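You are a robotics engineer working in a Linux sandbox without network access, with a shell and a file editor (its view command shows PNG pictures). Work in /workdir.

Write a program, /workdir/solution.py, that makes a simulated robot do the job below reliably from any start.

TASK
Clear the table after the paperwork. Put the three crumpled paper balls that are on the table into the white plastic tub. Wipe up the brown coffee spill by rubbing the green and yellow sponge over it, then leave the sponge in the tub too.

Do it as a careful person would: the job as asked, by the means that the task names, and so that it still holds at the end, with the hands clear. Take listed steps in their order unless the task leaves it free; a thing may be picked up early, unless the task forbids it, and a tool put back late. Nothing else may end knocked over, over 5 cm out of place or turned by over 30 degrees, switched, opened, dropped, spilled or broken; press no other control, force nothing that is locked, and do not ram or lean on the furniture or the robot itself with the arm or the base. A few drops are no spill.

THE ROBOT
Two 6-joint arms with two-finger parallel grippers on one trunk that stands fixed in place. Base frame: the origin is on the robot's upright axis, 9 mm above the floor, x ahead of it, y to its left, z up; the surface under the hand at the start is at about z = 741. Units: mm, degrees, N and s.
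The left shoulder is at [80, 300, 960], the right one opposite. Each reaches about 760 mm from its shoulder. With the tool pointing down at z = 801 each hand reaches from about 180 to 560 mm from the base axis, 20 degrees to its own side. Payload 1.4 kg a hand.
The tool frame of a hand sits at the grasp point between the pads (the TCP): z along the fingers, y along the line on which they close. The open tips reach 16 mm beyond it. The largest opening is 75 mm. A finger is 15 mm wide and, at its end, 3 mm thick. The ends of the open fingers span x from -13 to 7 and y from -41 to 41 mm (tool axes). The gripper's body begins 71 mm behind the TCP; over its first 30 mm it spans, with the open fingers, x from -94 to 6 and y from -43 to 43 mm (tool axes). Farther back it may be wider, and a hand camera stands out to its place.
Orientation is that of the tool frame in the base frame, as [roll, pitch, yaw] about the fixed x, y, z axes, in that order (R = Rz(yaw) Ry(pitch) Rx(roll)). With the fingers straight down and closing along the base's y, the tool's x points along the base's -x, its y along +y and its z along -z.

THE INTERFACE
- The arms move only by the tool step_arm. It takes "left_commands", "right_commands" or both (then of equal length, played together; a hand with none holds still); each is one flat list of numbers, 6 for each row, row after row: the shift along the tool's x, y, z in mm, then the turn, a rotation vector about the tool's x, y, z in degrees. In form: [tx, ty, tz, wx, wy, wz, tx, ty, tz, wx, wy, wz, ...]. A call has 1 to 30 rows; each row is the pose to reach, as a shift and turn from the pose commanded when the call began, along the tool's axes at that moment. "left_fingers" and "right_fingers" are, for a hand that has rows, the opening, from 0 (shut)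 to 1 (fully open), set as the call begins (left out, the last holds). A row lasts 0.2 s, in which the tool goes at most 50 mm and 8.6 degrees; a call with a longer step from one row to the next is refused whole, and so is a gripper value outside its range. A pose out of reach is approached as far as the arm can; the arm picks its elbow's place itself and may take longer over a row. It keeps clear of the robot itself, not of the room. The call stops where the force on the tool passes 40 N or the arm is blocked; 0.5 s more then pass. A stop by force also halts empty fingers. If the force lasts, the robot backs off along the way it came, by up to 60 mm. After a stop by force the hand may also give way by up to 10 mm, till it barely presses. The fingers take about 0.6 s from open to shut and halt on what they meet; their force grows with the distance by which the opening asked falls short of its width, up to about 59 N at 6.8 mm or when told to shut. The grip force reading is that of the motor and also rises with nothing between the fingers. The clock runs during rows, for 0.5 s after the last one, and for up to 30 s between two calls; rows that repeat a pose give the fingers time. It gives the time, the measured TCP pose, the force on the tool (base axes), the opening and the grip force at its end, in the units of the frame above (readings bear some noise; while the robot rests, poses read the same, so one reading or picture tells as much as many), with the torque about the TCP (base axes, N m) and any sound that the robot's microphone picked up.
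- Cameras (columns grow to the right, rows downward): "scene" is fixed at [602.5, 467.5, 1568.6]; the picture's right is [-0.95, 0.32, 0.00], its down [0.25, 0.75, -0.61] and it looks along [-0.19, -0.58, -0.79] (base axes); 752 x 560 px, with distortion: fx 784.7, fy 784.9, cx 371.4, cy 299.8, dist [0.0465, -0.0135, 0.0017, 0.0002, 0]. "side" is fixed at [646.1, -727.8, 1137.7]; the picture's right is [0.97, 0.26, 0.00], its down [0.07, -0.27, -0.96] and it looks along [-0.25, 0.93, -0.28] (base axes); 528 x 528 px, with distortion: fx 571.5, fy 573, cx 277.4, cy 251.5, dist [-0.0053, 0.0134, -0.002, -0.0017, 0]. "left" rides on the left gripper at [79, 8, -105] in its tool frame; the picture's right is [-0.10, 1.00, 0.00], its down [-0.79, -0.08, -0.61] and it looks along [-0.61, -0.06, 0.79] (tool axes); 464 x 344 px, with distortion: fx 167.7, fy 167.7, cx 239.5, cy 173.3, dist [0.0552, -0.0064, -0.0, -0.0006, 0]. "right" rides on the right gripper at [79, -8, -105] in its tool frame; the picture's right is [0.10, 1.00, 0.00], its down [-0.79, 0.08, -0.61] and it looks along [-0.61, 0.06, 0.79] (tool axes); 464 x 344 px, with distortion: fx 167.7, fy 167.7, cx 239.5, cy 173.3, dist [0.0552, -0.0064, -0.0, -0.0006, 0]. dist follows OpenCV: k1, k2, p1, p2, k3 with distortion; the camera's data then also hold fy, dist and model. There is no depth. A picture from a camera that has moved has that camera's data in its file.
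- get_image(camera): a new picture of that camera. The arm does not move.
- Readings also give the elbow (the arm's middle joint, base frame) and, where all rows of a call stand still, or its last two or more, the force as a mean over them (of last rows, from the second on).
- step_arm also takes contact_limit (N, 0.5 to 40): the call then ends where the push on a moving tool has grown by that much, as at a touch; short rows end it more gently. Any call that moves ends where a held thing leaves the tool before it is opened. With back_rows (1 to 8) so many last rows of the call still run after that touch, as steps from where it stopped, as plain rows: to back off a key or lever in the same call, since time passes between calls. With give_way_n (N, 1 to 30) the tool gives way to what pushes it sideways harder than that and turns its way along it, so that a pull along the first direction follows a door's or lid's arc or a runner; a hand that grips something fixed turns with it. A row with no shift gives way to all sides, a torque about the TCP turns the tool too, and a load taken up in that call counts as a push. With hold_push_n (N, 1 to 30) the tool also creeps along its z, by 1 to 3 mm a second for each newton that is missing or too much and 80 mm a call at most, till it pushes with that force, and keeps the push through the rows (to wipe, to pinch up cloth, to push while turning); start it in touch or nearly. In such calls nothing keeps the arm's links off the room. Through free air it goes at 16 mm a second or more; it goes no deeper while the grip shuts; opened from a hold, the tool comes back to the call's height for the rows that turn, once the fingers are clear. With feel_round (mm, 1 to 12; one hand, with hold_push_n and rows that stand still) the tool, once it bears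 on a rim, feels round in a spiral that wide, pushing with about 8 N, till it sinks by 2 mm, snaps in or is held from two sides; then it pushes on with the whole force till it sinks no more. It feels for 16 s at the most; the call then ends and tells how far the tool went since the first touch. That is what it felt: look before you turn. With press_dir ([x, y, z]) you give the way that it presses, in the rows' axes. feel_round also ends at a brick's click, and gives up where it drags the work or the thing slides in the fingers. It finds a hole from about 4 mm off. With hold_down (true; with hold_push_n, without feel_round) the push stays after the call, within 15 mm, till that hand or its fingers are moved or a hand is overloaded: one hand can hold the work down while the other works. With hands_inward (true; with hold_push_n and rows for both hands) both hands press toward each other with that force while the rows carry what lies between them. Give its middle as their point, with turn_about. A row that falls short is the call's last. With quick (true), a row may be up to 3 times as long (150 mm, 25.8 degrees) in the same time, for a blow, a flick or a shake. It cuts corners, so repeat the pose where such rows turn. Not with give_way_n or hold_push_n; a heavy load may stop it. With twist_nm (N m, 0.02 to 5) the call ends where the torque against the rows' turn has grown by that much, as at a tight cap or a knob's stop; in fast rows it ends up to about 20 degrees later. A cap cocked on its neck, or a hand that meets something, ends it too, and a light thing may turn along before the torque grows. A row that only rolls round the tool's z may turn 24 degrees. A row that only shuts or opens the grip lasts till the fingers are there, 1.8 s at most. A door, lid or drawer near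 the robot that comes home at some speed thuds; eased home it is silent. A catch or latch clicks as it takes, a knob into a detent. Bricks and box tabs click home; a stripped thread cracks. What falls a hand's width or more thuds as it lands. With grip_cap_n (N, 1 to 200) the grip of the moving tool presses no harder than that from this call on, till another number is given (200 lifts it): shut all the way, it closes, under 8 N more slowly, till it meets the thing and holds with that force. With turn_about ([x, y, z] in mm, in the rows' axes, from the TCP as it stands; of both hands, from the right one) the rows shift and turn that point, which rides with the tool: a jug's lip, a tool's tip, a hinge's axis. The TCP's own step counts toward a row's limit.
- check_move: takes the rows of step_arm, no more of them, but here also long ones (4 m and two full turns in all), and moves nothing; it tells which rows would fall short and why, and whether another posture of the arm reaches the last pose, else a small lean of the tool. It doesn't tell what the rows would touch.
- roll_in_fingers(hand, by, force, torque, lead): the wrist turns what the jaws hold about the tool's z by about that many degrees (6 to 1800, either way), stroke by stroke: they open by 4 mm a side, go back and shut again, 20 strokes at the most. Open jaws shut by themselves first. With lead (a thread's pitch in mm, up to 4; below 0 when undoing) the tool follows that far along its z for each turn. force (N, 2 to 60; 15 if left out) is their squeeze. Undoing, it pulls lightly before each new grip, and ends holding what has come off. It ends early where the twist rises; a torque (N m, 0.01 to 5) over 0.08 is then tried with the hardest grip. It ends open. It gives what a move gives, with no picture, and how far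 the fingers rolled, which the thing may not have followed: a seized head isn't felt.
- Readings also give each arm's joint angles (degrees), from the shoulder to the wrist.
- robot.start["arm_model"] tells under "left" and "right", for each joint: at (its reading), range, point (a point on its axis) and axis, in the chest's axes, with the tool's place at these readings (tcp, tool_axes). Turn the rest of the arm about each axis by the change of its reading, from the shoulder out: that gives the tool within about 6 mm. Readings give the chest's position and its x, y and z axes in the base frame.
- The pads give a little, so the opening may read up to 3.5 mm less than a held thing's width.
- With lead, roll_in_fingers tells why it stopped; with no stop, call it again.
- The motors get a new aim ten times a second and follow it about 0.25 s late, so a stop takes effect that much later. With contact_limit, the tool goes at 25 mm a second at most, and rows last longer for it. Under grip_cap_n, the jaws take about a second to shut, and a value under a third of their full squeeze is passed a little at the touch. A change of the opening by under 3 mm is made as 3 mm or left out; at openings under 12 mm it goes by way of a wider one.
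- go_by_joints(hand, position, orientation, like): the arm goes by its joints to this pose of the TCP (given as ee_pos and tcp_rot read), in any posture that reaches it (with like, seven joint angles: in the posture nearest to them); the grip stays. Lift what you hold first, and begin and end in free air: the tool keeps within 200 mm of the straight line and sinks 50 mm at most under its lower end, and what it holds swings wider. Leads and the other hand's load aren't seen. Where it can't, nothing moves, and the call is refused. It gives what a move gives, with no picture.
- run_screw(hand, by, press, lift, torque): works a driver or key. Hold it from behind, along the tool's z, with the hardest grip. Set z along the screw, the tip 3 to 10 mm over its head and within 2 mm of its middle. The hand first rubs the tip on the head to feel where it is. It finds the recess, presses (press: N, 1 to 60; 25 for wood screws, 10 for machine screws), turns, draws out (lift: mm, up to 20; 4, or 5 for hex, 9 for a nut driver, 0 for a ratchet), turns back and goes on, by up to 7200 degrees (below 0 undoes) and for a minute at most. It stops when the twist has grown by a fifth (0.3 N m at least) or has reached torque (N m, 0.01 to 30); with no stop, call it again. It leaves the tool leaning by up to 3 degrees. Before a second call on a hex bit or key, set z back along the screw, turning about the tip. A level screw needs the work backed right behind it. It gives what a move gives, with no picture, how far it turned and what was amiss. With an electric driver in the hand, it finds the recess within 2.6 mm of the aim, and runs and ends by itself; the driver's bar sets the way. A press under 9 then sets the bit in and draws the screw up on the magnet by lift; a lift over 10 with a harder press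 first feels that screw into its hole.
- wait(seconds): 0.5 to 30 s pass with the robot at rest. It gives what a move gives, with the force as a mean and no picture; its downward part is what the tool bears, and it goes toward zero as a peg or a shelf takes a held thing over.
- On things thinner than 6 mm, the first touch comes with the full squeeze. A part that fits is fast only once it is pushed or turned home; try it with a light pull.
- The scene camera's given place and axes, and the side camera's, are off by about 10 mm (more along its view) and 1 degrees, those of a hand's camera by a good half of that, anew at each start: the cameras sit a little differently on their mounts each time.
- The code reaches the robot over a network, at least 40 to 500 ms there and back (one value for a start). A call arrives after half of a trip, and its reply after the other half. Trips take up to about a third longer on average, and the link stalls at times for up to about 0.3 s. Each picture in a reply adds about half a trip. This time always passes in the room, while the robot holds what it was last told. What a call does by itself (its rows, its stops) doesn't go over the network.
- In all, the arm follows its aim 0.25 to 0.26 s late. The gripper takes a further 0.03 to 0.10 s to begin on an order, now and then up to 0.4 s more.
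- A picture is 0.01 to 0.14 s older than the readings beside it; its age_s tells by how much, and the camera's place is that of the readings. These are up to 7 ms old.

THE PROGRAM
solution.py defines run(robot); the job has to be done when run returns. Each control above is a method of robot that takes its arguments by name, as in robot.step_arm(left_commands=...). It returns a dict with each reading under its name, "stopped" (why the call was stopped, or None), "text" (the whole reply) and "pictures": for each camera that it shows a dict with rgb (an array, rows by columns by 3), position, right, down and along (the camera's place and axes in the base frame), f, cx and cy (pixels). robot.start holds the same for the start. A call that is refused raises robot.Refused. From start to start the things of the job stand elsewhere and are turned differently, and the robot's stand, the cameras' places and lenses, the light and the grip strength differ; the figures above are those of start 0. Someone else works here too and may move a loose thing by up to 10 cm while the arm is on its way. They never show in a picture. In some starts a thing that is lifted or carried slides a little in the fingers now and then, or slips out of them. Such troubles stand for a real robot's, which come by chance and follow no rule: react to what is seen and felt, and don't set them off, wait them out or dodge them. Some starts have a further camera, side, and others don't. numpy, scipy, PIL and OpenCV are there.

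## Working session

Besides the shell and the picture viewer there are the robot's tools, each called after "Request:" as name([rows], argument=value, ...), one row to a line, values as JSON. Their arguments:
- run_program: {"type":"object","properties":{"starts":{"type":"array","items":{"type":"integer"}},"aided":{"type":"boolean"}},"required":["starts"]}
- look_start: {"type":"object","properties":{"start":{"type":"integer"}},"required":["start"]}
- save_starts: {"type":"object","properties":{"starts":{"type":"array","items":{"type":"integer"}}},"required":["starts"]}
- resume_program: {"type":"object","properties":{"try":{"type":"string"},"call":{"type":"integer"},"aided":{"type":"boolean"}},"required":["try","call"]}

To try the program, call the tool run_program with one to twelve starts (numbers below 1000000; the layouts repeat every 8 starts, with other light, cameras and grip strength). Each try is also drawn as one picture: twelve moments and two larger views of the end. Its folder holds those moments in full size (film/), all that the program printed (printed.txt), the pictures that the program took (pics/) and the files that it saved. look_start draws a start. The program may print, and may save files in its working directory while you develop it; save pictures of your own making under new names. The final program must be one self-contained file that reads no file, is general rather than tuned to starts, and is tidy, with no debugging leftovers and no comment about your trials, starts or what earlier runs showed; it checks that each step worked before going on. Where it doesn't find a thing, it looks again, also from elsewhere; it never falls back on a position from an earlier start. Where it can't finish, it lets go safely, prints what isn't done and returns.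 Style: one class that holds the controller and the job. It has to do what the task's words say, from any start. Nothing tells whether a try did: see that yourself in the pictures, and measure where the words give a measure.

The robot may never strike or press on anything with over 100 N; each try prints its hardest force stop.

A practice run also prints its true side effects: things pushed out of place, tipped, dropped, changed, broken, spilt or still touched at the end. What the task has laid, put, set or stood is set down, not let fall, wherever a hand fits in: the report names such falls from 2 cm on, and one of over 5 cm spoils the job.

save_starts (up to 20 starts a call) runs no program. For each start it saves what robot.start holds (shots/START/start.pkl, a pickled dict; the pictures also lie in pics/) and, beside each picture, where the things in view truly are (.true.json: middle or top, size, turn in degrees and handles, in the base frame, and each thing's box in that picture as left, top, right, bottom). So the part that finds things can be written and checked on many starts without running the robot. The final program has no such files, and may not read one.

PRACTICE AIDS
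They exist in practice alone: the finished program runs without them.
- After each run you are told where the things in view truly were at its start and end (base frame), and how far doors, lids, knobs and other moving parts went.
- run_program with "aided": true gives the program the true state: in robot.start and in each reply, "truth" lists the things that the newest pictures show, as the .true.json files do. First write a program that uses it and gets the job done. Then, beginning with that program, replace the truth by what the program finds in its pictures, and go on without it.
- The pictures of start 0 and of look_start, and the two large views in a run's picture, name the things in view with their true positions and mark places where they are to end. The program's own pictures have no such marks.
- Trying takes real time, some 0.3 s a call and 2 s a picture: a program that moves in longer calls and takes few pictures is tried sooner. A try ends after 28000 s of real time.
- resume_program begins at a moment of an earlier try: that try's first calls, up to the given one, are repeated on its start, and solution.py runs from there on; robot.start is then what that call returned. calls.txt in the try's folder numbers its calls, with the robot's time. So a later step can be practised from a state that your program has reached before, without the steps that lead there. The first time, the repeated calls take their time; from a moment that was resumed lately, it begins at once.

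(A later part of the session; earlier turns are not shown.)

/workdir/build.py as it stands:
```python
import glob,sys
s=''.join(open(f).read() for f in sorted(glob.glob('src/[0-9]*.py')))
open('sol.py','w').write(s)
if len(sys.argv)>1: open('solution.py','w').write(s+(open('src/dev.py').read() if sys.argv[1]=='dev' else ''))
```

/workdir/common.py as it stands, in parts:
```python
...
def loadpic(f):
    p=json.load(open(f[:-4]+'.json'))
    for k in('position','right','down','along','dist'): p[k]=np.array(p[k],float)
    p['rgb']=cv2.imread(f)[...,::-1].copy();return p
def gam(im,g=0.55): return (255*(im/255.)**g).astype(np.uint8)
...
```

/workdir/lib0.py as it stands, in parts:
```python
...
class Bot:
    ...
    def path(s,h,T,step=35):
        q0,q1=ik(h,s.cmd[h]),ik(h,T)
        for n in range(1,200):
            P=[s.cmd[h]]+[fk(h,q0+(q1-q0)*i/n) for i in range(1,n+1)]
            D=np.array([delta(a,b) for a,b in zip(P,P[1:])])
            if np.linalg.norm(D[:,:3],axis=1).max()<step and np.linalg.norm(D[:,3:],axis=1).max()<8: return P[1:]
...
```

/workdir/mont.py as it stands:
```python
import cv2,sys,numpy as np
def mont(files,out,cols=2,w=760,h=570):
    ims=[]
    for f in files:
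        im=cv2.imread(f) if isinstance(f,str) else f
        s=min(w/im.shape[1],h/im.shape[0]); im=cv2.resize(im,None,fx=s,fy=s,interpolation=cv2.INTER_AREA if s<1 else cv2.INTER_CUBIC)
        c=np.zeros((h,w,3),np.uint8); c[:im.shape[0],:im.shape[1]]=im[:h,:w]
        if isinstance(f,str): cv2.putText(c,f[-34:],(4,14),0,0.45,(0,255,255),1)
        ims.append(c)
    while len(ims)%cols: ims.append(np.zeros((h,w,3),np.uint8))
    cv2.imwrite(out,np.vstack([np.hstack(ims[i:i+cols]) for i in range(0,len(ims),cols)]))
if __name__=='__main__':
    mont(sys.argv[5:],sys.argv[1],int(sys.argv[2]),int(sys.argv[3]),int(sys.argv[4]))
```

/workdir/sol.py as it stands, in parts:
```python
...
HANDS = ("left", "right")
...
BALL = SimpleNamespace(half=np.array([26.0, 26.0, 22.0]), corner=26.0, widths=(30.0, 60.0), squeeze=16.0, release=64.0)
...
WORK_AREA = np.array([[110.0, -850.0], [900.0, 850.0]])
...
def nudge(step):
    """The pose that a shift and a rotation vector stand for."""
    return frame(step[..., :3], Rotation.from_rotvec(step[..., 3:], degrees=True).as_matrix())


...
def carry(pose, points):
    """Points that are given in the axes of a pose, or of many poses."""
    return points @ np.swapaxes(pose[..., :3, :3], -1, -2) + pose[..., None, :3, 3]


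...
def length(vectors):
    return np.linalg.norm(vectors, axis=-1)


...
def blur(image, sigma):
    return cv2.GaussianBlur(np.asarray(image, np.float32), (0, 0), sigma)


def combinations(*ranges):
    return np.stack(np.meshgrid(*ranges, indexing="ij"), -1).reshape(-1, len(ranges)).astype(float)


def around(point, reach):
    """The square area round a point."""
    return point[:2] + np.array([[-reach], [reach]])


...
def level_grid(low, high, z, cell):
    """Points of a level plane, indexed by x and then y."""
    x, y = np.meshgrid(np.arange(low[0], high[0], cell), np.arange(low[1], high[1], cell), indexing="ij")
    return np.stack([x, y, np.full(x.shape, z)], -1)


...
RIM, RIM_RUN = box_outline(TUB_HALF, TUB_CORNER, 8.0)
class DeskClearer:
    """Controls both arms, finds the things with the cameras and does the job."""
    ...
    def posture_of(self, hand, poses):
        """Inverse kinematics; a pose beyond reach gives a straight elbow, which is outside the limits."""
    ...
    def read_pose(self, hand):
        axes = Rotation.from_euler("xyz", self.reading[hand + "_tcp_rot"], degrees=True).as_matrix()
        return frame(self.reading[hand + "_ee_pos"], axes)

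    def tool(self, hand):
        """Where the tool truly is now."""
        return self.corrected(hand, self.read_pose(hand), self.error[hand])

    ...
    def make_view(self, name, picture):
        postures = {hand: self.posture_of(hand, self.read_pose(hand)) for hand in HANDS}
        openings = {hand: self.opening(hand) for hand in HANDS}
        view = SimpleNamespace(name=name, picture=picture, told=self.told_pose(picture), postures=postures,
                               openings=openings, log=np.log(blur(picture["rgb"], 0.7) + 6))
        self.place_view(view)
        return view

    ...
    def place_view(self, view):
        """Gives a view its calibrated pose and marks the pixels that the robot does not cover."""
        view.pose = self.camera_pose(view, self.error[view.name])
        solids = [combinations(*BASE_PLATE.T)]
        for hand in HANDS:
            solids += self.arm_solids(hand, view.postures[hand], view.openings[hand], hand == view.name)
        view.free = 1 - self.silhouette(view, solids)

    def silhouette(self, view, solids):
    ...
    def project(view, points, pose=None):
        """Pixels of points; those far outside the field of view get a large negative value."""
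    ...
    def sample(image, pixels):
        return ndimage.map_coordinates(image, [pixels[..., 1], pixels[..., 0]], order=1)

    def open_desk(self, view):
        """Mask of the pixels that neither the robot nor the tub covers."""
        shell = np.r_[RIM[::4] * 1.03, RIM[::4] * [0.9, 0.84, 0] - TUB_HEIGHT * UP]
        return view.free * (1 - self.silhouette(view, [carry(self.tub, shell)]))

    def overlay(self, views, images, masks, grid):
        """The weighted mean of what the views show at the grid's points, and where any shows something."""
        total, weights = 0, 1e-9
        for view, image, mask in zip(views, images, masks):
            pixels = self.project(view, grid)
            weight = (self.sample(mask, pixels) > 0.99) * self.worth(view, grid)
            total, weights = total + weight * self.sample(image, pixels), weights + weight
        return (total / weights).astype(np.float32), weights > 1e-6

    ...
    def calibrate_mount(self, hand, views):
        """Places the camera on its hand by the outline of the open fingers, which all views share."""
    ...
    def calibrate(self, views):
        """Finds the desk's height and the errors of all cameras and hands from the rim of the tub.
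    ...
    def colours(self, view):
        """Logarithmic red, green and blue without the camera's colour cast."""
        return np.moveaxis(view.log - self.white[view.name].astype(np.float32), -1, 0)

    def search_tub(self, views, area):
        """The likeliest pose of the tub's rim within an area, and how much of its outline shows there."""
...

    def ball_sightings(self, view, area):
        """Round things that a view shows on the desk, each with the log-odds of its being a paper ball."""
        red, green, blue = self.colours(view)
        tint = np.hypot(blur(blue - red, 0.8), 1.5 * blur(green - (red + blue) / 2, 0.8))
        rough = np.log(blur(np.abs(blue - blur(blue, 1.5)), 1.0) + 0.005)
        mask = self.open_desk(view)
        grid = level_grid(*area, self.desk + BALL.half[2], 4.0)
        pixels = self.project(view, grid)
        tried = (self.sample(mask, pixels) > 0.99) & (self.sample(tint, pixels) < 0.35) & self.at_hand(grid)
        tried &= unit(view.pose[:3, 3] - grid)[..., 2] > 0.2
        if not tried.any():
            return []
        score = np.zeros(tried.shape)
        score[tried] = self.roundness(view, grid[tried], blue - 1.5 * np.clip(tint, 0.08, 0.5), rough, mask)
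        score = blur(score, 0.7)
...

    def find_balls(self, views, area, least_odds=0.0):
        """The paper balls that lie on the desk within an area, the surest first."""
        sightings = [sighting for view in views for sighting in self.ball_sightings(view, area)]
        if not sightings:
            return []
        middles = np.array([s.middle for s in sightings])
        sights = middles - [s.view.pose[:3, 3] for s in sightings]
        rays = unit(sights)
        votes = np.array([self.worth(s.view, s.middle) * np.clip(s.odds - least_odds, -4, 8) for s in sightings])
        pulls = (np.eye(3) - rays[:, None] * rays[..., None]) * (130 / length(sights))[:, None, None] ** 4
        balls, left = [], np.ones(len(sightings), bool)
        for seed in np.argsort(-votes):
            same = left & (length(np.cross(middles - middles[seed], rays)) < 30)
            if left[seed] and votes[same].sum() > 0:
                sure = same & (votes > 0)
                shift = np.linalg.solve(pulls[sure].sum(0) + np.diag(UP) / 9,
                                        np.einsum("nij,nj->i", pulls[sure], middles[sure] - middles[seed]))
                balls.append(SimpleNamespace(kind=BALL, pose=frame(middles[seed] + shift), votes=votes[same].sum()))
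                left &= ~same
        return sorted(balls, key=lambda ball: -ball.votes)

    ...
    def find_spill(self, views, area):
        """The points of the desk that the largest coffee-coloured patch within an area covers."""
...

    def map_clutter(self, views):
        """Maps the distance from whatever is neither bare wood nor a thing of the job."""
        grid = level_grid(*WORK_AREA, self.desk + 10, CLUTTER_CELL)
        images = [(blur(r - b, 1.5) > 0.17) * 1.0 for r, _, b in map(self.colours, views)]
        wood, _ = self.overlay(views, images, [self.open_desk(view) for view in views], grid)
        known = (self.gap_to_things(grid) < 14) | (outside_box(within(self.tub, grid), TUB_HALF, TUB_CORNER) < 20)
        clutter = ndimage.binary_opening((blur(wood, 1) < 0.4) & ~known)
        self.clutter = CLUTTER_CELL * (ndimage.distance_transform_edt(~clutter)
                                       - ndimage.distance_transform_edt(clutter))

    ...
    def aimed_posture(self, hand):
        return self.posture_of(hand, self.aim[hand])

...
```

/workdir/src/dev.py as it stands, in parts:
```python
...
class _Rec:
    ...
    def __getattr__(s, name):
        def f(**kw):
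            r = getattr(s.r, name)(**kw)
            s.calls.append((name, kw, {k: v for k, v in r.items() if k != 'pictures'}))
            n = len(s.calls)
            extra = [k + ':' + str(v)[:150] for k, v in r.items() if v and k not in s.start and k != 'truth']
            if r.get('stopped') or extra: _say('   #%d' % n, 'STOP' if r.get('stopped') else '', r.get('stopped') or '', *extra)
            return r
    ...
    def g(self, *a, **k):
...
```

```bash
cd /workdir && cat runs/007_start2/log.txt | cut -c1-260; ls runs/007_start2/pics | grep png | tail -22 | tr '\n' ' '
```

```text
   #1   left joints allow a turn about the tool's z of:[120.0, -120.0]
   #2   left joints allow a turn about the tool's z of:[90.0, -90.0]
   #3   right joints allow a turn about the tool's z of:[120.0, -120.0]
   #4   right joints allow a turn about the tool's z of:[90.0, -90.0]
   #7   left joints allow a turn about the tool's z of:[120.0, -120.0]
   #9   left joints allow a turn about the tool's z of:[120.0, -120.0]
   #11   left joints allow a turn about the tool's z of:[120.0, -120.0]
   #13   left joints allow a turn about the tool's z of:[40.0, -40.0]
   #15   left joints allow a turn about the tool's z of:[120.0, -120.0]
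   #17   left joints allow a turn about the tool's z of:[40.0, -40.0]
   #19   left joints allow a turn about the tool's z of:[100.0, -100.0]
   #20   left joints allow a turn about the tool's z of:[90.0, -100.0]
   #21   right joints allow a turn about the tool's z of:[120.0, -120.0]
   #23   right joints allow a turn about the tool's z of:[120.0, -120.0]
   #25   right joints allow a turn about the tool's z of:[120.0, -120.0]
   #27   right joints allow a turn about the tool's z of:[40.0, -40.0]
   #29   right joints allow a turn about the tool's z of:[120.0, -120.0]
   #31   right joints allow a turn about the tool's z of:[40.0, -40.0]
   #33   right joints allow a turn about the tool's z of:[120.0, -120.0]
   #34   right joints allow a turn about the tool's z of:[100.0, -100.0]
#34-34 calibrate [v:scene, v:side, v:left, v:left, v:left] -> {'right', 'scene', 'left'} (352 216 837|5 t0){'left': [-2.9, -2.0, 0.4, -3.0, 2.4, -1.5], 'right': [3.1, -0.2, -0.9, 2.8, 1.8, -5.6]}
#34-34 find_spill [v:scene, v:left, v:left, v:left, v:left] arr(2, 2) -> arr(672, 3) 
#34-34 take_stock [v:scene, v:left, v:left, v:left, v:left] -> None [B(567 176 760|-0 t0) votes=11.8, B(519 -42 760|-0 t0) votes=11.6, B(564 96 760|-0 t0) votes=11.5, S(284 -72 754|24 t0) score=0.9][414 -99 739]
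#34-34 plan_grasp left B(519 -42 760|-0 t0) votes=11.6  -> l(518 -41 764|-37 t36) cost=1.2 total=1.3 
#34-34 plan_grasp right B(519 -42 760|-0 t0) votes=11.6  -> r(518 -42 765|39 t20) cost=0.8 total=3.5 
   #35   left joints allow a turn about the tool's z of:[120.0, -120.0]
#37-37 track_tub [v:left] -> False (352 216 837|5 t0)
#37-37 track_tub [v:left, v:scene] -> False (352 216 837|5 t0)
#37-37 refind B(519 -42 760|-0 t0) votes=11.6 [v:left, v:scene] 140 -> B(521 -41 761|-0 t0) votes=1.4 
#37-37 plan_grasp left B(521 -41 761|-0 t0) votes=1.4  -> l(523 -43 761|-47 t44) cost=1.1 total=1.4 
   #38   left joints allow a turn about the tool's z of:[110.0, -130.0]
   #39   left joints allow a turn about the tool's z of:[110.0, -130.0]
#40-40 refind B(521 -41 761|-0 t0) votes=1.4 [v:left, v:left] 40 -3.0 -> B(522 -38 760|-0 t0) votes=4.6 
   #41   left joints allow a turn about the tool's z of:[110.0, -130.0]
   #42   left joints allow a turn about the tool's z of:[110.0, -130.0]
   #43   left joints allow a turn about the tool's z of:[110.0, -130.0]
   #44   left joints allow a turn about the tool's z of:[110.0, -130.0]
   #45   left joints allow a turn about the tool's z of:[110.0, -130.0]
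   #46   left_mean force:[-0.79, 0.08, 1.37] right_mean force:[1.2, -1.82, 1.7] left joints allow a turn about the tool's z of:[110.0, -130.0]
#45-46 set_fingers left 0 16.0 -> None w=36.7 f=10.5 tool (524 -40 758|-46 t45) trail [-1  3 -6] F[0.6, 0.2, 1.1]
   #47   left joints allow a turn about the tool's z of:[110.0, -130.0]
#34-47 pick_up B(519 -42 760|-0 t0) votes=11.6  -> True Blg[ 1  0 -3]
   #48   left joints allow a turn about the tool's z of:[120.0, -120.0]
#49-49 track_tub [v:left] -> True (348 215 837|5 t0)
   #50   left joints allow a turn about the tool's z of:[50.0, -190.0]
   #51   left joints allow a turn about the tool's z of:[50.0, -190.0]
   #52   left joints allow a turn about the tool's z of:[50.0, -190.0]
   #53   left_mean force:[-1.2, -0.12, 1.83] right_mean force:[1.25, -1.83, 1.69] left joints allow a turn about the tool's z of:[50.0, -190.0]
#52-53 set_fingers left 64.0 -> None w=63.6 f=0.1 tool (392 249 761|-76 t10) trail [-1  0 -3] F[-2.3, 0.2, 1.3]
   #54   left joints allow a turn about the tool's z of:[50.0, -190.0]
   #55   left joints allow a turn about the tool's z of:[50.0, -190.0]
   #56   left_mean force:[-0.47, 0.2, -1.68] right_mean force:[1.2, -1.59, 1.59] left joints allow a turn about the tool's z of:[50.0, -190.0]
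#55-56 set_fingers left 75.0 -> None w=74.5 f=0.0 tool (387 250 892|-76 t9) trail [2 0 6] F[0.2, 0.6, -2.3]
#49-56 set_down l(393 248 762|-76 t10) cost=0.3 -> B(395 250 770|-76 t0) 
#56-56 plan_grasp left B(561 91 761|-0 t0) votes=3.5  -> l(560 91 765|7 t32) cost=1.1 total=1.6 
#56-56 plan_grasp right B(561 91 761|-0 t0) votes=3.5  -> r(563 93 761|48 t44) cost=1.1 total=7.6 
   #57   left joints allow a turn about the tool's z of:[120.0, -120.0]
#59-59 track_tub [v:left] -> False (348 215 837|5 t0)
#59-59 track_tub [v:left, v:scene] -> True (353 211 837|3 t0)
#59-59 refind B(561 91 761|-0 t0) votes=3.5 [v:left, v:scene] 140 -> B(567 98 761|-0 t0) votes=5.1 
#59-59 plan_grasp left B(567 98 761|-0 t0) votes=5.1  -> l(566 98 765|8 t32) cost=1.1 total=1.6 
   #60   left joints allow a turn about the tool's z of:[150.0, -90.0]
   #61   left joints allow a turn about the tool's z of:[150.0, -90.0]
#62-62 refind B(567 98 761|-0 t0) votes=5.1 [v:left, v:left] 40 -3.0 -> B(563 98 760|-0 t0) votes=5.9 
   #63   left joints allow a turn about the tool's z of:[150.0, -90.0]
   #64   left joints allow a turn about the tool's z of:[150.0, -90.0]
   #65   left joints allow a turn about the tool's z of:[150.0, -90.0]
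   #66   left joints allow a turn about the tool's z of:[150.0, -90.0]
   #67   left joints allow a turn about the tool's z of:[150.0, -90.0]
   #68   left joints allow a turn about the tool's z of:[150.0, -90.0]
   #69   left joints allow a turn about the tool's z of:[150.0, -90.0]
   #70   left_mean force:[-1.09, 0.75, 0.59] right_mean force:[1.28, -1.71, 1.73] left joints allow a turn about the tool's z of:[150.0, -90.0]
#69-70 set_fingers left 0 16.0 -> None w=41.1 f=11.5 tool (559 101 759|8 t32) trail [ 0 -1 -1] F[-3.7, 1.5, -0.8]
   #71   left joints allow a turn about the tool's z of:[150.0, -90.0]
#56-71 pick_up B(561 91 761|-0 t0) votes=3.5  -> True Blg[-4  0  1]
   #72   left joints allow a turn about the tool's z of:[120.0, -120.0]
#73-73 track_tub [v:left] -> True (348 209 837|4 t0)
   #74   left joints allow a turn about the tool's z of:[230.0, -10.0]
   #75   left joints allow a turn about the tool's z of:[230.0, -10.0]
   #76   left joints allow a turn about the tool's z of:[230.0, -10.0]
   #77   left_mean force:[-0.62, -0.67, 2.67] right_mean force:[1.29, -1.64, 1.68] left joints allow a turn about the tool's z of:[230.0, -10.0]
#76-77 set_fingers left 64.0 -> None w=63.6 f=0.0 tool (397 180 765|88 t4) trail [ 0  3 -4] F[0.7, 0.2, 1.7]
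   #78   left joints allow a turn about the tool's z of:[230.0, -10.0]
   #79   left joints allow a turn about the tool's z of:[230.0, -10.0]
   #80   left_mean force:[-0.83, 0.11, -1.96] right_mean force:[1.4, -1.75, 1.54] left joints allow a turn about the tool's z of:[230.0, -10.0]
#79-80 set_fingers left 75.0 -> None w=74.5 f=0.0 tool (393 180 895|87 t5) trail [1 0 6] F[0.7, 0.3, -1.7]
#73-80 set_down l(398 179 766|88 t5) cost=0.9 -> B(399 182 772|88 t0) 
#80-80 plan_grasp left B(567 179 761|-0 t0) votes=2.1  -> l(565 181 769|47 t16) cost=3.0 total=6.8 
#80-80 plan_grasp right B(567 179 761|-0 t0) votes=2.1  -> r(565 172 768|83 t56) cost=6.8 total=11.4 
   #81   left joints allow a turn about the tool's z of:[120.0, -120.0]
#83-83 track_tub [v:left] -> True (352 212 837|4 t0)
#83-83 refind B(567 179 761|-0 t0) votes=2.1 [v:left, v:scene] 140 -> B(564 176 761|-0 t0) votes=6.4 
#83-83 plan_grasp left B(564 176 761|-0 t0) votes=6.4  -> l(563 176 766|-4 t20) cost=2.8 total=6.9 
   #84   left joints allow a turn about the tool's z of:[130.0, -110.0]
   #85   left joints allow a turn about the tool's z of:[130.0, -110.0]
#86-86 refind B(564 176 761|-0 t0) votes=6.4 [v:left, v:left] 40 -3.0 -> B(566 181 761|-0 t0) votes=8.5 
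   #87   left joints allow a turn about the tool's z of:[130.0, -110.0]
   #88   left joints allow a turn about the tool's z of:[130.0, -110.0]
   #89   left joints allow a turn about the tool's z of:[130.0, -110.0]
   #90   left joints allow a turn about the tool's z of:[130.0, -110.0]
   #91   left joints allow a turn about the tool's z of:[130.0, -110.0]
   #92   left joints allow a turn about the tool's z of:[130.0, -110.0]
   #93   left joints allow a turn about the tool's z of:[130.0, -110.0]
   #94   left_mean force:[-2.97, 0.5, 0.49] right_mean force:[1.2, -1.68, 1.55] left joints allow a turn about the tool's z of:[130.0, -110.0]
#93-94 set_fingers left 0 16.0 -> None w=39.4 f=10.4 tool (564 181 764|-4 t20) trail [-1  2 -3] F[-3.6, 0.4, 1.1]
   #95   left joints allow a turn about the tool's z of:[130.0, -110.0]
#80-95 pick_up B(567 179 761|-0 t0) votes=2.1  -> True Blg[0 0 4]
   #96   left joints allow a turn about the tool's z of:[120.0, -120.0]
#97-97 track_tub [v:left] -> True (348 208 837|4 t0)
   #98   left joints allow a turn about the tool's z of:[50.0, -190.0]
   #99   left joints allow a turn about the tool's z of:[50.0, -190.0]
   #100   left joints allow a turn about the tool's z of:[50.0, -190.0]
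   #101   left_mean force:[-0.32, 0.21, 1.82] right_mean force:[1.22, -1.61, 1.38] left joints allow a turn about the tool's z of:[50.0, -190.0]
#100-101 set_fingers left 64.0 -> None w=64.3 f=0.2 tool (322 236 768|-78 t10) trail [-2  1 -2] F[0.4, -0.3, 1.8]
   #102   left joints allow a turn about the tool's z of:[50.0, -190.0]
   #103   left joints allow a turn about the tool's z of:[50.0, -190.0]
   #104   left_mean force:[0.36, 0.18, -1.87] right_mean force:[1.0, -1.79, 1.58] left joints allow a turn about the tool's z of:[50.0, -190.0]
#103-104 set_fingers left 75.0 -> None w=75.1 f=0.0 tool (316 238 892|-78 t9) trail [2 0 5] F[0.4, 0.8, -2.2]
#97-104 set_down l(322 237 769|-78 t10) cost=3.9 -> B(323 235 766|-78 t0) 
#34-104 stow  3 -> True 
#104-104 plan_grasp left S(284 -72 754|24 t0) score=0.9  -> l(283 -72 766|-156 t30) cost=2.2 total=3.6 
#104-104 plan_grasp right S(284 -72 754|24 t0) score=0.9  -> r(284 -72 763|24 t10) cost=0.1 total=2.8 
   #105   left joints allow a turn about the tool's z of:[90.0, -90.0]
   #106   left joints allow a turn about the tool's z of:[90.0, -90.0]
   #107   right joints allow a turn about the tool's z of:[120.0, -120.0]
#109-109 track_tub [v:right] -> False (348 208 837|4 t0)
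#109-109 track_tub [v:right, v:scene] -> True (355 208 837|3 t0)
#109-109 refind S(284 -72 754|24 t0) score=0.9 [v:right, v:scene] 140 -> S(283 -69 754|23 t0) score=0.9 
#109-109 plan_grasp right S(283 -69 754|23 t0) score=0.9  -> r(283 -69 763|23 t10) cost=0.1 total=2.8 
   #110   right joints allow a turn about the tool's z of:[100.0, -140.0]
   #111   right joints allow a turn about the tool's z of:[100.0, -140.0]
#112-112 refind S(283 -69 754|23 t0) score=0.9 [v:right] 40 -3.0 -> S(288 -73 754|25 t0) score=1.0 
   #113   right joints allow a turn about the tool's z of:[110.0, -130.0]
   #114   right joints allow a turn about the tool's z of:[110.0, -130.0]
   #115   right joints allow a turn about the tool's z of:[110.0, -130.0]
   #116   left_mean force:[1.7, 1.6, 1.88] right_mean force:[-0.99, -0.23, 2.34] right joints allow a turn about the tool's z of:[110.0, -130.0]
#115-116 set_fingers right 0 25.0 -> None w=26.9 f=20.2 tool (287 -75 762|25 t10) trail [-1 -2 -4] F[2.3, 3.2, 1.1]
   #117   right joints allow a turn about the tool's z of:[110.0, -130.0]
#104-117 pick_up S(284 -72 754|24 t0) score=0.9  -> True Srg[-3  0  8]
   #118   right joints allow a turn about the tool's z of:[120.0, -120.0]
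   #119   right joints allow a turn about the tool's z of:[120.0, -120.0]
   #120   left_mean force:[1.68, 1.5, 1.71] right_mean force:[-2.41, -0.46, 4.99] right joints allow a turn about the tool's z of:[120.0, -120.0]
   #121   right joints allow a turn about the tool's z of:[120.0, -120.0]
   #124   right joints allow a turn about the tool's z of:[120.0, -120.0]
   #127   right joints allow a turn about the tool's z of:[120.0, -120.0]
   #130   right joints allow a turn about the tool's z of:[120.0, -120.0]
   #131   right joints allow a turn about the tool's z of:[120.0, -110.0]
#104-133 wipe -> True 
   #134   right joints allow a turn about the tool's z of:[90.0, -150.0]
   #135   right joints allow a turn about the tool's z of:[90.0, -150.0]
   #136   right joints allow a turn about the tool's z of:[90.0, -150.0]
   #137   left_mean force:[1.82, 1.7, 1.46] right_mean force:[-1.8, -2.81, 5.73] right joints allow a turn about the tool's z of:[90.0, -150.0]
#136-137 set_fingers right 70.0 -> None w=69.4 f=0.0 tool (309 -9 759|16 t9) trail [-4 -2 19] F[-1.5, -2.7, 5.8]
   #138   right joints allow a turn about the tool's z of:[90.0, -150.0]
   #139   right joints allow a turn about the tool's z of:[90.0, -150.0]
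   #140   left_mean force:[1.58, 1.4, 1.83] right_mean force:[-0.1, -0.57, -1.82] right joints allow a turn about the tool's z of:[90.0, -150.0]
#139-140 set_fingers right 75.0 -> None w=74.5 f=0.1 tool (303 -17 857|16 t12) trail [ 0  1 38] F[1.0, -0.5, -2.6]
#133-140 set_down r(308 -10 763|16 t10) cost=0.0 -> S(310 -9 755|16 t0) 
#133-140 relay [355 208 837] -> True 
#140-140 plan_grasp left S(310 -9 755|16 t0)  -> l(311 -9 764|16 t10) cost=0.6 total=4.8 
#140-140 plan_grasp right S(310 -9 755|16 t0)  -> r(311 -9 764|16 t10) cost=0.4 total=8.7 
   #141   right joints allow a turn about the tool's z of:[90.0, -150.0]
   #142   right joints allow a turn about the tool's z of:[130.0, -130.0]
   #143   right joints allow a turn about the tool's z of:[130.0, -130.0]
   #144   left joints allow a turn about the tool's z of:[120.0, -120.0]
#146-146 track_tub [v:left] -> False (355 208 837|3 t0)
#146-146 track_tub [v:left, v:scene] -> True (353 212 837|3 t0)
#146-146 refind S(310 -9 755|16 t0) [v:left, v:scene] 140 -> S(298 5 754|10 t0) score=0.9 
#146-146 plan_grasp left S(298 5 754|10 t0) score=0.9  -> l(298 5 763|10 t0) cost=0.2 total=5.7 
   #147   left joints allow a turn about the tool's z of:[180.0, -60.0]
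   #148   left joints allow a turn about the tool's z of:[180.0, -60.0]
#149-149 refind S(298 5 754|10 t0) score=0.9 [v:left] 40 -3.0 -> S(302 0 754|11 t0) score=1.0 
   #150   left joints allow a turn about the tool's z of:[180.0, -60.0]
   #151   left joints allow a turn about the tool's z of:[180.0, -60.0]
   #152   left joints allow a turn about the tool's z of:[180.0, -60.0]
   #153   left joints allow a turn about the tool's z of:[180.0, -60.0]
   #154   left joints allow a turn about the tool's z of:[180.0, -60.0]
   #155   left_mean force:[-0.97, 0.31, 1.97] right_mean force:[1.36, -1.87, 1.47] left joints allow a turn about the tool's z of:[180.0, -60.0]
#154-155 set_fingers left 0 25.0 -> None w=25.8 f=20.8 tool (302 2 762|10 t0) trail [ 0  2 -4] F[-3.7, 3.1, 3.6]
   #156   left joints allow a turn about the tool's z of:[180.0, -60.0]
#140-156 pick_up S(310 -9 755|16 t0)  -> True Slg[0 0 8]
   #157   left joints allow a turn about the tool's z of:[120.0, -120.0]
#158-158 track_tub [v:left] -> True (349 209 837|4 t0)
   #159   left joints allow a turn about the tool's z of:[40.0, -200.0]
   #160   left joints allow a turn about the tool's z of:[40.0, -200.0]
   #161   left joints allow a turn about the tool's z of:[40.0, -200.0]
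   #162   left_mean force:[-0.99, -0.27, 6.17] right_mean force:[1.27, -1.9, 1.41] left joints allow a turn about the tool's z of:[40.0, -200.0]
#161-162 set_fingers left 70.0 -> None w=70.0 f=0.1 tool (331 217 782|-92 t15) trail [-10   6  -7] F[-0.7, 0.0, 3.8]
   #163   left joints allow a turn about the tool's z of:[40.0, -210.0]
   #164   left joints allow a turn about the tool's z of:[40.0, -210.0]
   #165   left_mean force:[-0.69, 0.95, -2.41] right_mean force:[1.41, -1.87, 1.47] left joints allow a turn about the tool's z of:[40.0, -210.0]
#164-165 set_fingers left 75.0 -> None w=75.1 f=0.1 tool (301 229 898|-93 t12) trail [2 0 4] F[-0.7, 0.0, -2.1]
#158-165 set_down l(323 224 778|-92 t13) cost=5.7 -> S(325 220 781|-92 t0) 
#133-165 stow  1 -> True 
   #166   left joints allow a turn about the tool's z of:[100.0, -100.0]
   #167   left joints allow a turn about the tool's z of:[90.0, -90.0]
076_scene.png 079_left.png 092_left.png 103_left.png 104_scene.png 107_left.png 120_left.png 133_right.png 134_scene.png 137_right.png 149_right.png 150_scene.png 152_right.png 153_scene.png 155_right.png 156_scene.png 159_right.png 160_scene.png 174_left.png 175_scene.png 178_left.png 188_left.png 
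```

View /workdir/runs/007_start2/film.png

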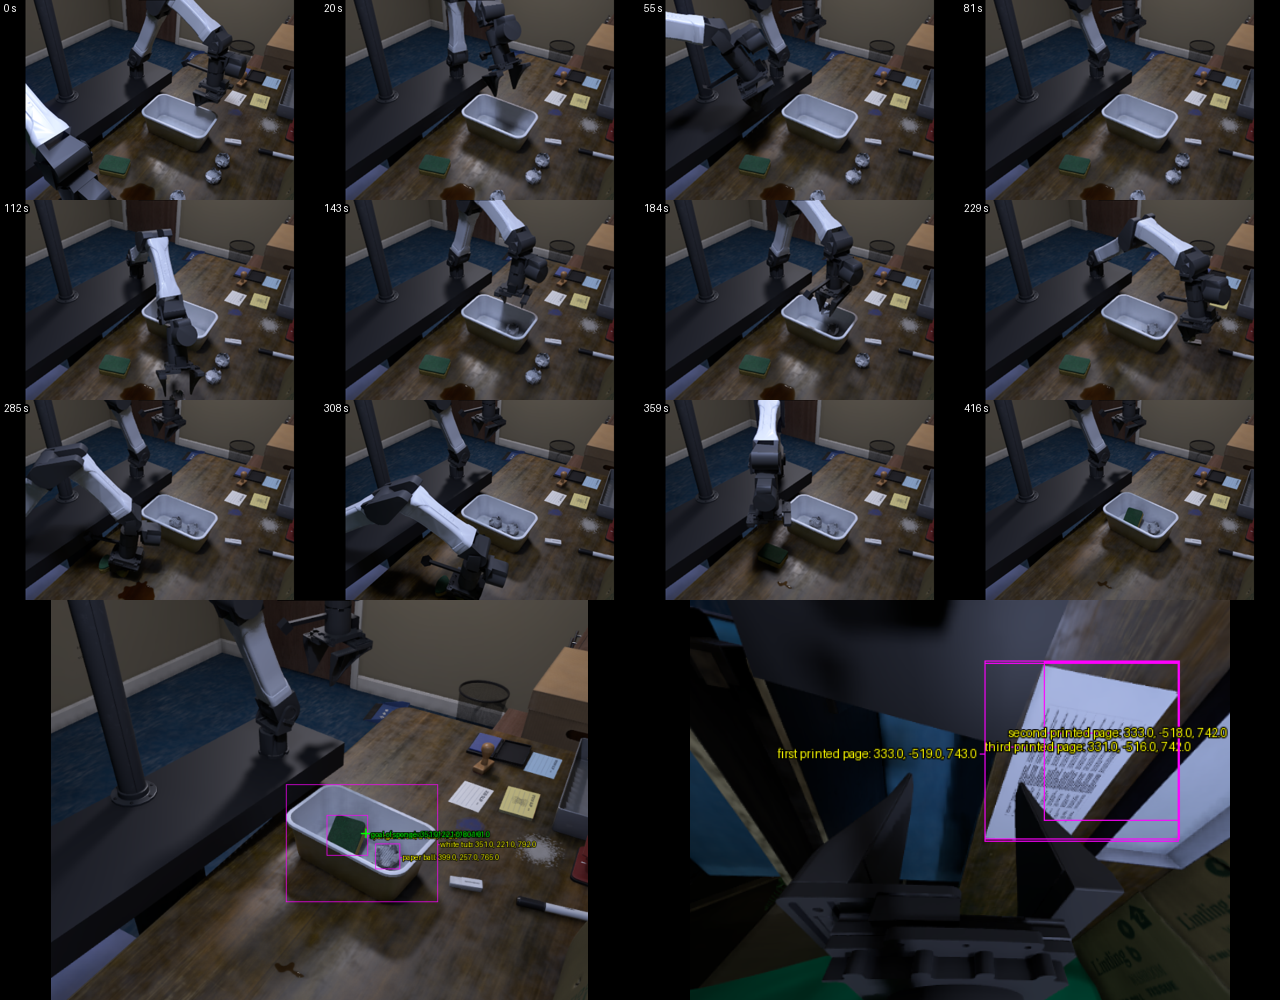

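```bash
cd /workdir && sed -i "s/if v and k not in s.start and k != 'truth'\]/if v and k not in s.start and k != 'truth' and 'joints allow' not in k and 'mean force' not in k]/" src/dev.py && python - <<'E'
from common import *
from mont import mont
d='runs/007_start2/pics/'
F=sorted(glob.glob(d+'*.png'))
F=[f for f in F if int(os.path.basename(f)[:3])>48 and 'scene' not in f]
print([os.path.basename(f) for f in F])
mont([gam(cv2.imread(f),.65) for f in F[:3]+F[4:5]+F[9:15]+F[16:18]],'v/a.png',4,464,344)
S,C=pickle.load(open('runs/007_start2/rec.pkl','rb'))
for n in (119,120,121,124,127,130): 
    r=C[n-1][2];print(n,r['t'],r['right_ee_pos'],r['right_contact_force'],r['right_grip_width'])
print(C[120][2]['text'])
E
```

```text
['052_left.png', '064_left.png', '075_left.png', '079_left.png', '092_left.png', '103_left.png', '107_left.png', '120_left.png', '133_right.png', '137_right.png', '149_right.png', '152_right.png', '155_right.png', '159_right.png', '174_left.png', '178_left.png', '188_left.png']
119 295.1 [393.8, -142.4, 770.7] [-0.9, 0.5, 1.0] 25.8
120 297.5 [393.1, -142.4, 762.7] [-1.1, -0.6, 6.2] 25.8
121 301.5 [383.7, -114.6, 758.4] [1.3, 8.0, 8.5] 25.5
124 307.0 [395.3, -110.3, 758.2] [0.2, 7.4, 8.8] 25.5
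127 312.5 [423.8, -99.4, 758.5] [-3.4, 6.3, 8.7] 25.5
130 317.8 [459.5, -80.9, 850.3] [3.0, 2.4, -0.5] 25.5
t: 301.5
left_ee_pos: [96.5, 434.6, 1006.2]
left_tcp_rot: [179.9, 1.2, -105.3]
left_contact_force: [1.9, 0.9, 1.0]
left_ft_torque: [-0.01, 0.0, 0.02]
left_grip_width: 75.1
left_grasp_force: 0.1
left_joint angles: [-74.7, -20.1, 0.0, 114.8, 84.1, 90.1, -0.1]
left_elbow: [41.0, 232.0, 1208.2]
right_ee_pos: [383.7, -114.6, 758.4]
right_tcp_rot: [175.4, -6.3, -154.1]
right_contact_force: [1.3, 8.0, 8.5]
right_ft_torque: [-0.03, -0.1, 0.08]
right_grip_width: 25.5
right_grasp_force: 21.2
right_joint angles: [27.5, 51.7, 0.0, 83.5, 50.9, 85.2, 1.6]
right_elbow: [261.9, -194.9, 1124.0]
right joints allow a turn about the tool's z of: [120.0, -120.0]
chest position: [-0.1, -0.0, 960.0]
chest axes: [[1.0, 0.0, 0.0002], [0.0, 1.0, -0.0002], [-0.0002, 0.0002, 1.0]]
```

View /workdir/v/a.png

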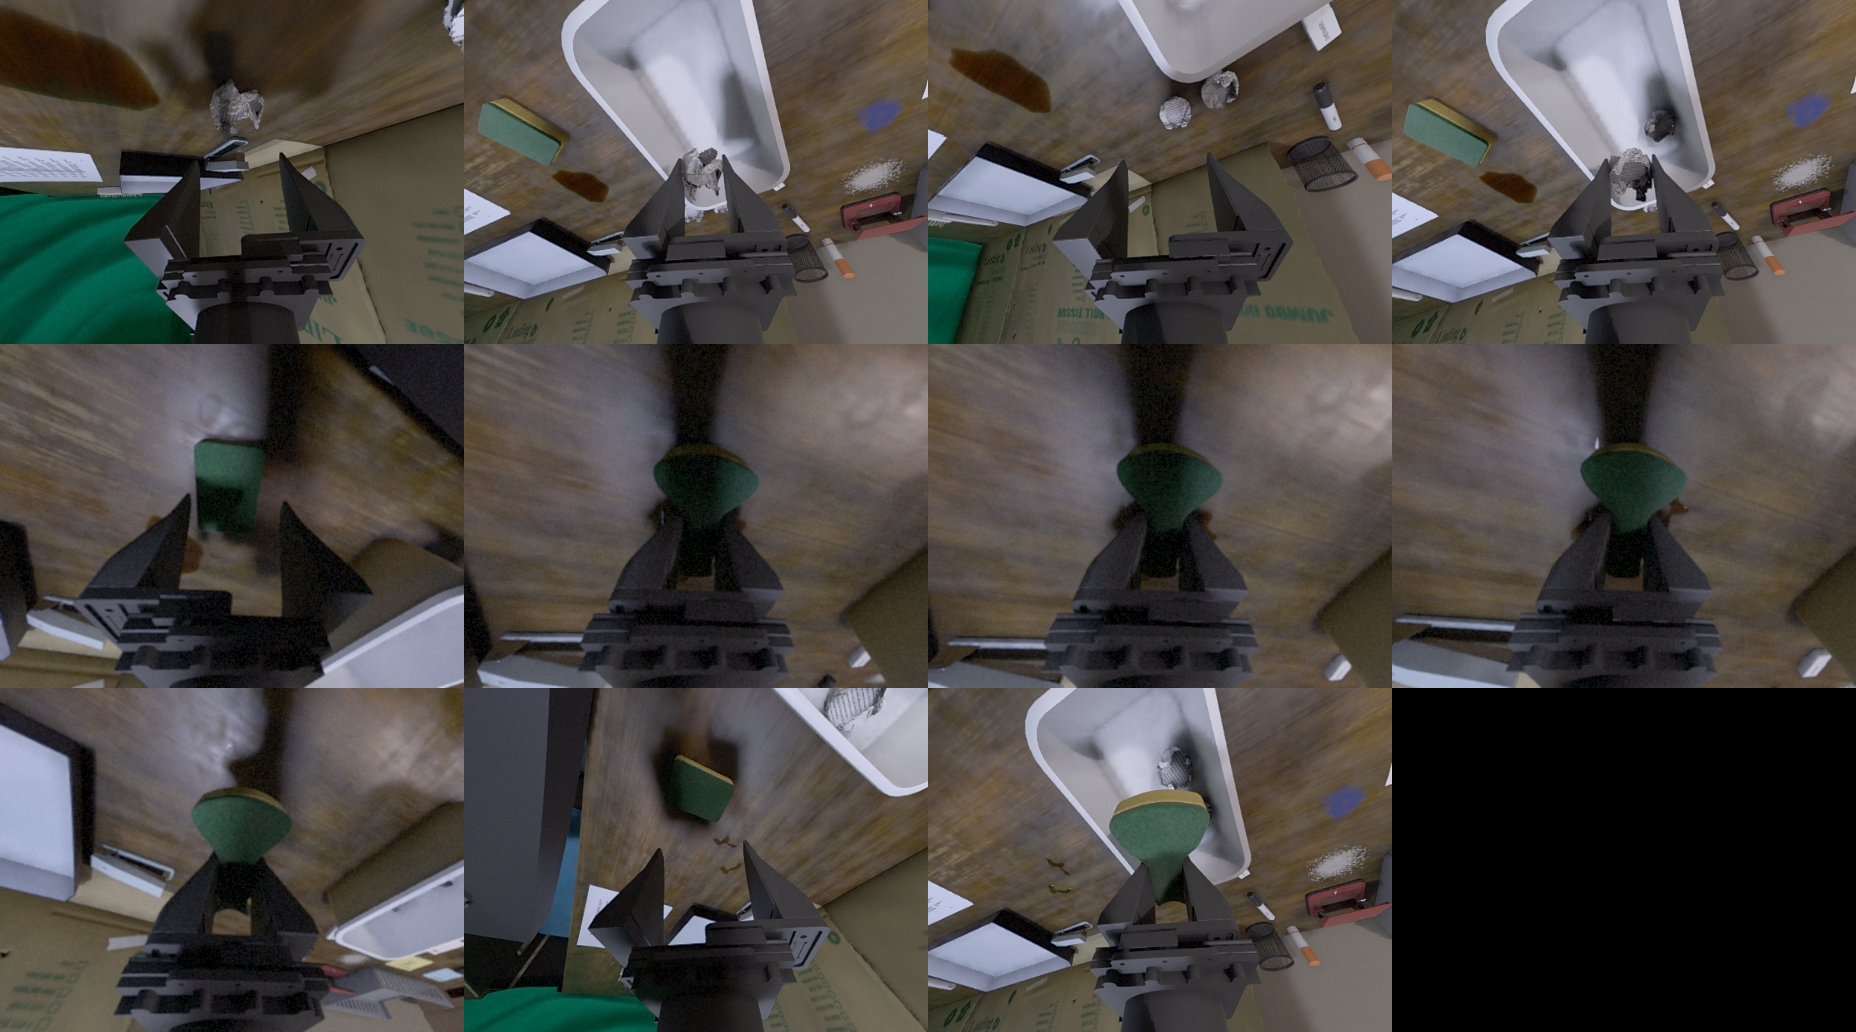

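```bash
cd /workdir && cat >> common.py <<'E'
def loadrec(d):
    S,C=pickle.load(open(d+'/rec.pkl','rb'))
    F=sorted((f for f in glob.glob(d+'/pics/*.png') if not os.path.basename(f).startswith('000')),key=lambda f:int(os.path.basename(f).split('_')[0]))
    for c,f in zip([c for c in C if c[0]=='get_image'],F): c[2]['file']=f
    return S,C
class Replay:
    "feeds a recorded run back; stops when the calls differ in kind"
    class Refused(Exception): pass
    def __init__(s,d): s.start,s.C=loadrec(d);s.n=0
    def __getattr__(s,name):
        def f(**kw):
            c=s.C[s.n];s.n+=1
            assert c[0]==name and kw.get('camera')==c[1].get('camera'),(s.n,name,c[0])
            return dict(c[2],pictures={kw['camera']:loadpic(c[2]['file'])} if name=='get_image' else {})
        return f
def recviews(d):
    "calibrated controller and all views of a recorded run (cached calibration)"
    from sol import DeskClearer,SimpleNamespace,HANDS,WORK_AREA
    S,C=loadrec(d);J=DeskClearer(SimpleNamespace(start=S));V=[]
    n0=int([l for l in open(d+'/log.txt') if ' calibrate ' in l][0][1:].split('-')[0])
    for n,c in enumerate(C,1):
        if c[0]=='get_image': v=J.make_view(c[1]['camera'],loadpic(c[2]['file']));v.n=n;v.truth=c[2].get('truth');v.file=c[2]['file'];V.append(v)
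        elif 'left_ee_pos' in c[2]: J.reading=c[2]
    V0=[v for v in V if v.n<=n0]
    if os.path.exists(d+'/cal.pkl'): J.tub,J.desk,J.error,J.white,J.mount=pickle.load(open(d+'/cal.pkl','rb'))
    else:
        J.tub=max((J.search_tub([v],WORK_AREA) for v in V0 if v.name not in HANDS),key=lambda r:r[0])[1]
        for h in HANDS: J.calibrate_mount(h,[v for v in V0 if v.name==h])
        for v in V0: J.place_view(v)
        J.calibrate(V0);pickle.dump((J.tub,J.desk,J.error,J.white,J.mount),open(d+'/cal.pkl','wb'))
    for v in V: J.place_view(v)
    return J,V,V0
E
cat > t16.py <<'E'
from common import *
from sol import *
import sys
np.set_printoptions(precision=2,suppress=True,linewidth=200)
S,C=loadrec(sys.argv[1]);J=DeskClearer(SimpleNamespace(start=S));D={h:[] for h in HANDS};bad=set()
for n,(name,kw,r) in enumerate(C,1):
    if name!='step_arm': continue
    h='left' if 'left_commands' in kw else 'right';rows=np.reshape(kw[h+'_commands'],(-1,6));q0=J.aimed_posture(h);r0=J.posture_of(h,J.read_pose(h))
    qm=J.posture_of(h,J.aim[h]@nudge(rows[len(rows)*2//3-1]))
    J.aim[h]=J.aim[h]@nudge(rows[-1]);J.reading=r;q=J.aimed_posture(h);rd=J.posture_of(h,J.read_pose(h))
    if 'hold_push_n' in kw or r['stopped']: bad.add(h)
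    if h not in bad: D[h].append((q-qm,q-rd))
    if len(sys.argv)>2 and int(sys.argv[2])<=n<=int(sys.argv[3]): print(n,'cmd',q-q0,'moved',rd-r0,'trail',q-rd)
for h in HANDS:
    m,t=np.array(D[h]).transpose(1,0,2)
    print(h,' '.join('[%.2f±%.2f %.2f±%.2f]'%(t[m[:,j]>1.5,j].mean(),t[m[:,j]>1.5,j].std(),t[m[:,j]<-1.5,j].mean(),t[m[:,j]<-1.5,j].std()) for j in range(6)))
E
python t16.py runs/007_start2 60 70 2>/dev/null
```

```text
60 cmd [ -2.14   9.9  -10.36  -7.55  16.63  28.95] moved [ -1.91   9.73 -10.39  -7.11  16.4   28.66] trail [-0.35  0.57 -0.08 -0.53  0.67  0.43]
61 cmd [ -0.18   3.27  13.19 -16.41   0.08   0.17] moved [ -0.25   2.9   12.89 -16.48   0.04   0.22] trail [-0.28  0.95  0.22 -0.46  0.7   0.37]
63 cmd [-0.08 -1.69  4.48 -2.76  0.04  0.07] moved [-0.01 -0.22  4.51 -2.76 -0.01  0.03] trail [-0.35 -0.52  0.18 -0.47  0.75  0.41]
64 cmd [-0.05  0.08 -3.36  3.3   0.02  0.05] moved [-0.07  0.1  -2.43  2.35  0.03  0.07] trail [-0.33 -0.55 -0.74  0.48  0.74  0.39]
65 cmd [ 0.02 -0.02 -0.93  0.95 -0.01 -0.02] moved [ 0.    0.11 -1.05  1.03 -0.05  0.02] trail [-0.31 -0.68 -0.63  0.4   0.79  0.35]
66 cmd [ 0.03  1.89  2.74 -4.64 -0.01 -0.03] moved [-0.03  0.05  2.05 -3.83  0.08  0.03] trail [-0.25  1.16  0.06 -0.4   0.7   0.29]
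67 cmd [ 0.04  3.3   5.08 -8.39 -0.02 -0.03] moved [-0.03  3.59  4.72 -8.21 -0.04  0.05] trail [-0.19  0.87  0.43 -0.58  0.71  0.2 ]
68 cmd [ 0.09 -0.47  0.67 -0.22 -0.04 -0.08] moved [ 0.04 -0.08  0.37 -0.16  0.02 -0.  ] trail [-0.14  0.48  0.73 -0.64  0.66  0.12]
69 cmd [ 0.04 -0.28  0.03  0.24 -0.02 -0.04] moved [ 0.03  0.    0.29 -0.05  0.02 -0.05] trail [-0.13  0.2   0.47 -0.35  0.62  0.14]
70 cmd [0. 0. 0. 0. 0. 0.] moved [-0.02 -0.04  0.66 -0.34  0.49  0.17] trail [-0.11  0.23 -0.19 -0.01  0.13 -0.03]
left [0.19±0.10 -0.20±0.11] [0.80±0.55 -0.56±0.31] [0.24±0.20 -0.49±0.59] [0.42±0.20 -0.50±0.57] [0.44±0.15 -0.23±0.08] [0.26±0.18 -0.34±0.16]
right [0.29±0.11 -0.19±0.09] [0.47±0.26 -0.43±0.36] [0.17±0.20 -0.33±0.41] [0.35±0.31 -0.37±0.22] [nan±nan nan±nan] [0.34±0.16 -0.22±0.06]
```

```bash
cd /workdir && python - <<'E'
s=open('src/4find.py').read()
s=s.replace('''    def ball_sightings(self, view, area):
        """Round things that a view shows on the desk, each with the log-odds of its being a paper ball."""''','''    def ball_sightings(self, view, area, mask):
        """Round things that a view shows in an area, each with the log-odds of its being a paper ball."""''').replace('''        mask = self.open_desk(view)
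        grid = level_grid(*area, self.desk + BALL''','''        grid = level_grid(*area, self.desk + BALL''')
s=s.replace('''    def find_balls(self, views, area, least_odds=0.0):
        """The paper balls that lie on the desk within an area, the surest first."""
        sightings = [sighting for view in views for sighting in self.ball_sightings(view, area)]''','''    def find_balls(self, views, area, mask_of, least_odds=0.0):
        """The paper balls that lie within an area, the surest first."""
        sightings = [sighting for view in views for sighting in self.ball_sightings(view, area, mask_of(view))]''')
s=s.replace('''    def map_clutter''','''    def coffee_left(self, views):
        """The points at and near the spill that are still browner than the wood round them."""
        grid = level_grid(*around(self.spill.mean(0), 150), self.desk, 2.0)
        near = length(grid[..., None, :] - self.spill[::3]).min(-1) < 25
        votes, self.dbg = 0, []
        for view in views:
            red, green, _ = self.colours(view)
            pixels = self.project(view, grid)
            shown = self.sample(self.open_desk(view), pixels) > 0.99
            brown = blur(self.sample(red - green, pixels), 1.0)
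            if (shown & near).any():
                self.dbg.append((brown - np.median(brown[shown & near])) * shown)
        return votes

    def map_clutter''')
open('src/4find.py','w').write(s)
s=open('src/3see.py').read()
s=s.replace('''    def overlay(''','''    def open_tub(self, view):
        """Mask of the pixels that show the inside of the tub."""
        return view.free * self.silhouette(view, [carry(self.tub, RIM[::2] * [0.93, 0.89, 1])])

    def overlay(''')
s=s.replace('''        view.free = 1 - self''','''        if self.held:
            box = combinations(*np.outer(self.held.kind.half + 4, [-1, 1]))
            solids.append(carry(self.tool(self.held.hand) @ self.held.grip, box))
        view.free = 1 - self''')
open('src/3see.py','w').write(s)
E
python build.py; cat > t17.py <<'E'
from common import *
from sol import *
from mont import mont
np.set_printoptions(precision=2,suppress=True,linewidth=200)
J,V,V0=recviews('runs/007_start2');J.spill=J.find_spill(V0,WORK_AREA)
W=[v for v in V if v.n>=132]+V0[:1]+V0[9:11];J.coffee_left(W)
mont([cv2.applyColorMap(np.clip(x*800+40,0,255).astype(np.uint8),cv2.COLORMAP_TURBO) for x in J.dbg],'v/a.png',8,200,200)
for v in V:
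    if v.n in(49,73,83,97,109,146,158):
        print(v.n,v.name,[(g.middle[:2].round(),round(float(g.odds),1),np.array(g.traits[:5])) for g in J.ball_sightings(v,around(J.tub[:3,3],130),J.open_tub(v))])
E
python t17.py | sed 's/array//g'
```

```text
49 left [(([247., 145.]), -3.9, ([ 0.31,  0.16, -3.18,  0.08,  0.52])), (([349., 302.]), -9.0, ([ 0.39,  0.64, -3.78,  0.07,  0.6 ])), (([354., 229.]), -13.2, ([ 0.34,  0.88, -3.97,  0.08,  0.6 ])), (([436., 192.]), -0.7, ([ 0.66,  0.12, -3.29,  0.1 , -0.02])), (([440., 244.]), -2.8, ([ 0.48,  0.03, -3.97,  0.1 ,  0.6 ]))]
73 left [(([247., 142.]), -2.5, ([ 0.41,  0.15, -3.2 ,  0.08,  0.52])), (([358., 300.]), -7.3, ([ 0.52,  0.64, -3.81,  0.07,  0.6 ])), (([397., 247.]), -2.6, ([ 0.57,  0.06, -3.  ,  0.1 , -0.84])), (([431., 202.]), -1.1, ([ 0.58,  0.12, -3.67,  0.09,  0.6 ])), (([432., 148.]), -2.8, ([ 0.52,  0.31, -3.06,  0.09,  0.33])), (([442., 244.]), -1.3, ([ 0.61,  0.21, -3.5 ,  0.1 ,  0.6 ]))]
83 scene [(([395., 255.]), 1.8, ([ 0.68,  0.04, -4.  ,  0.02,  0.6 ]))]
97 left [(([246., 141.]), -2.8, ([ 0.42,  0.16, -3.32,  0.08,  0.52])), (([352., 227.]), -8.9, ([ 0.48,  0.62, -4.01,  0.1 ,  0.6 ])), (([350., 298.]), -6.3, ([ 0.55,  0.68, -3.5 ,  0.07,  0.6 ])), (([377., 172.]), -2.7, ([ 0.52,  0.22, -3.92,  0.04,  0.6 ])), (([396., 249.]), -3.8, ([ 0.56,  0.04, -3.22,  0.1 , -0.99])), (([439., 245.]), -3.1, ([ 0.6 ,  0.29, -3.69,  0.11,  0.6 ])), (([454., 188.]), -2.5, ([ 0.45,  0.11, -3.33,  0.11,  0.5 ]))]
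109 scene [(([315., 246.]), 1.5, ([ 0.66,  0.09, -3.79,  0.03,  0.6 ])), (([396., 255.]), 1.5, ([ 0.65,  0.03, -3.98,  0.02,  0.6 ]))]
146 scene [(([316., 246.]), 1.8, ([ 0.66,  0.09, -3.71,  0.02,  0.6 ])), (([396., 255.]), 1.6, ([ 0.65,  0.02, -3.93,  0.02,  0.6 ]))]
158 left [(([248., 142.]), -2.2, ([ 0.39,  0.1 , -3.15,  0.08,  0.48])), (([316., 231.]), 2.9, ([ 0.72,  0.12, -3.02,  0.09,  0.6 ])), (([326., 109.]), -11.2, ([ 0.44,  0.38, -5.61,  0.07,  0.6 ])), (([355., 301.]), -7.0, ([ 0.6 ,  0.8 , -3.6 ,  0.07,  0.6 ])), (([460., 244.]), -3.7, ([ 0.56,  0.36, -3.54,  0.1 ,  0.6 ]))]
```

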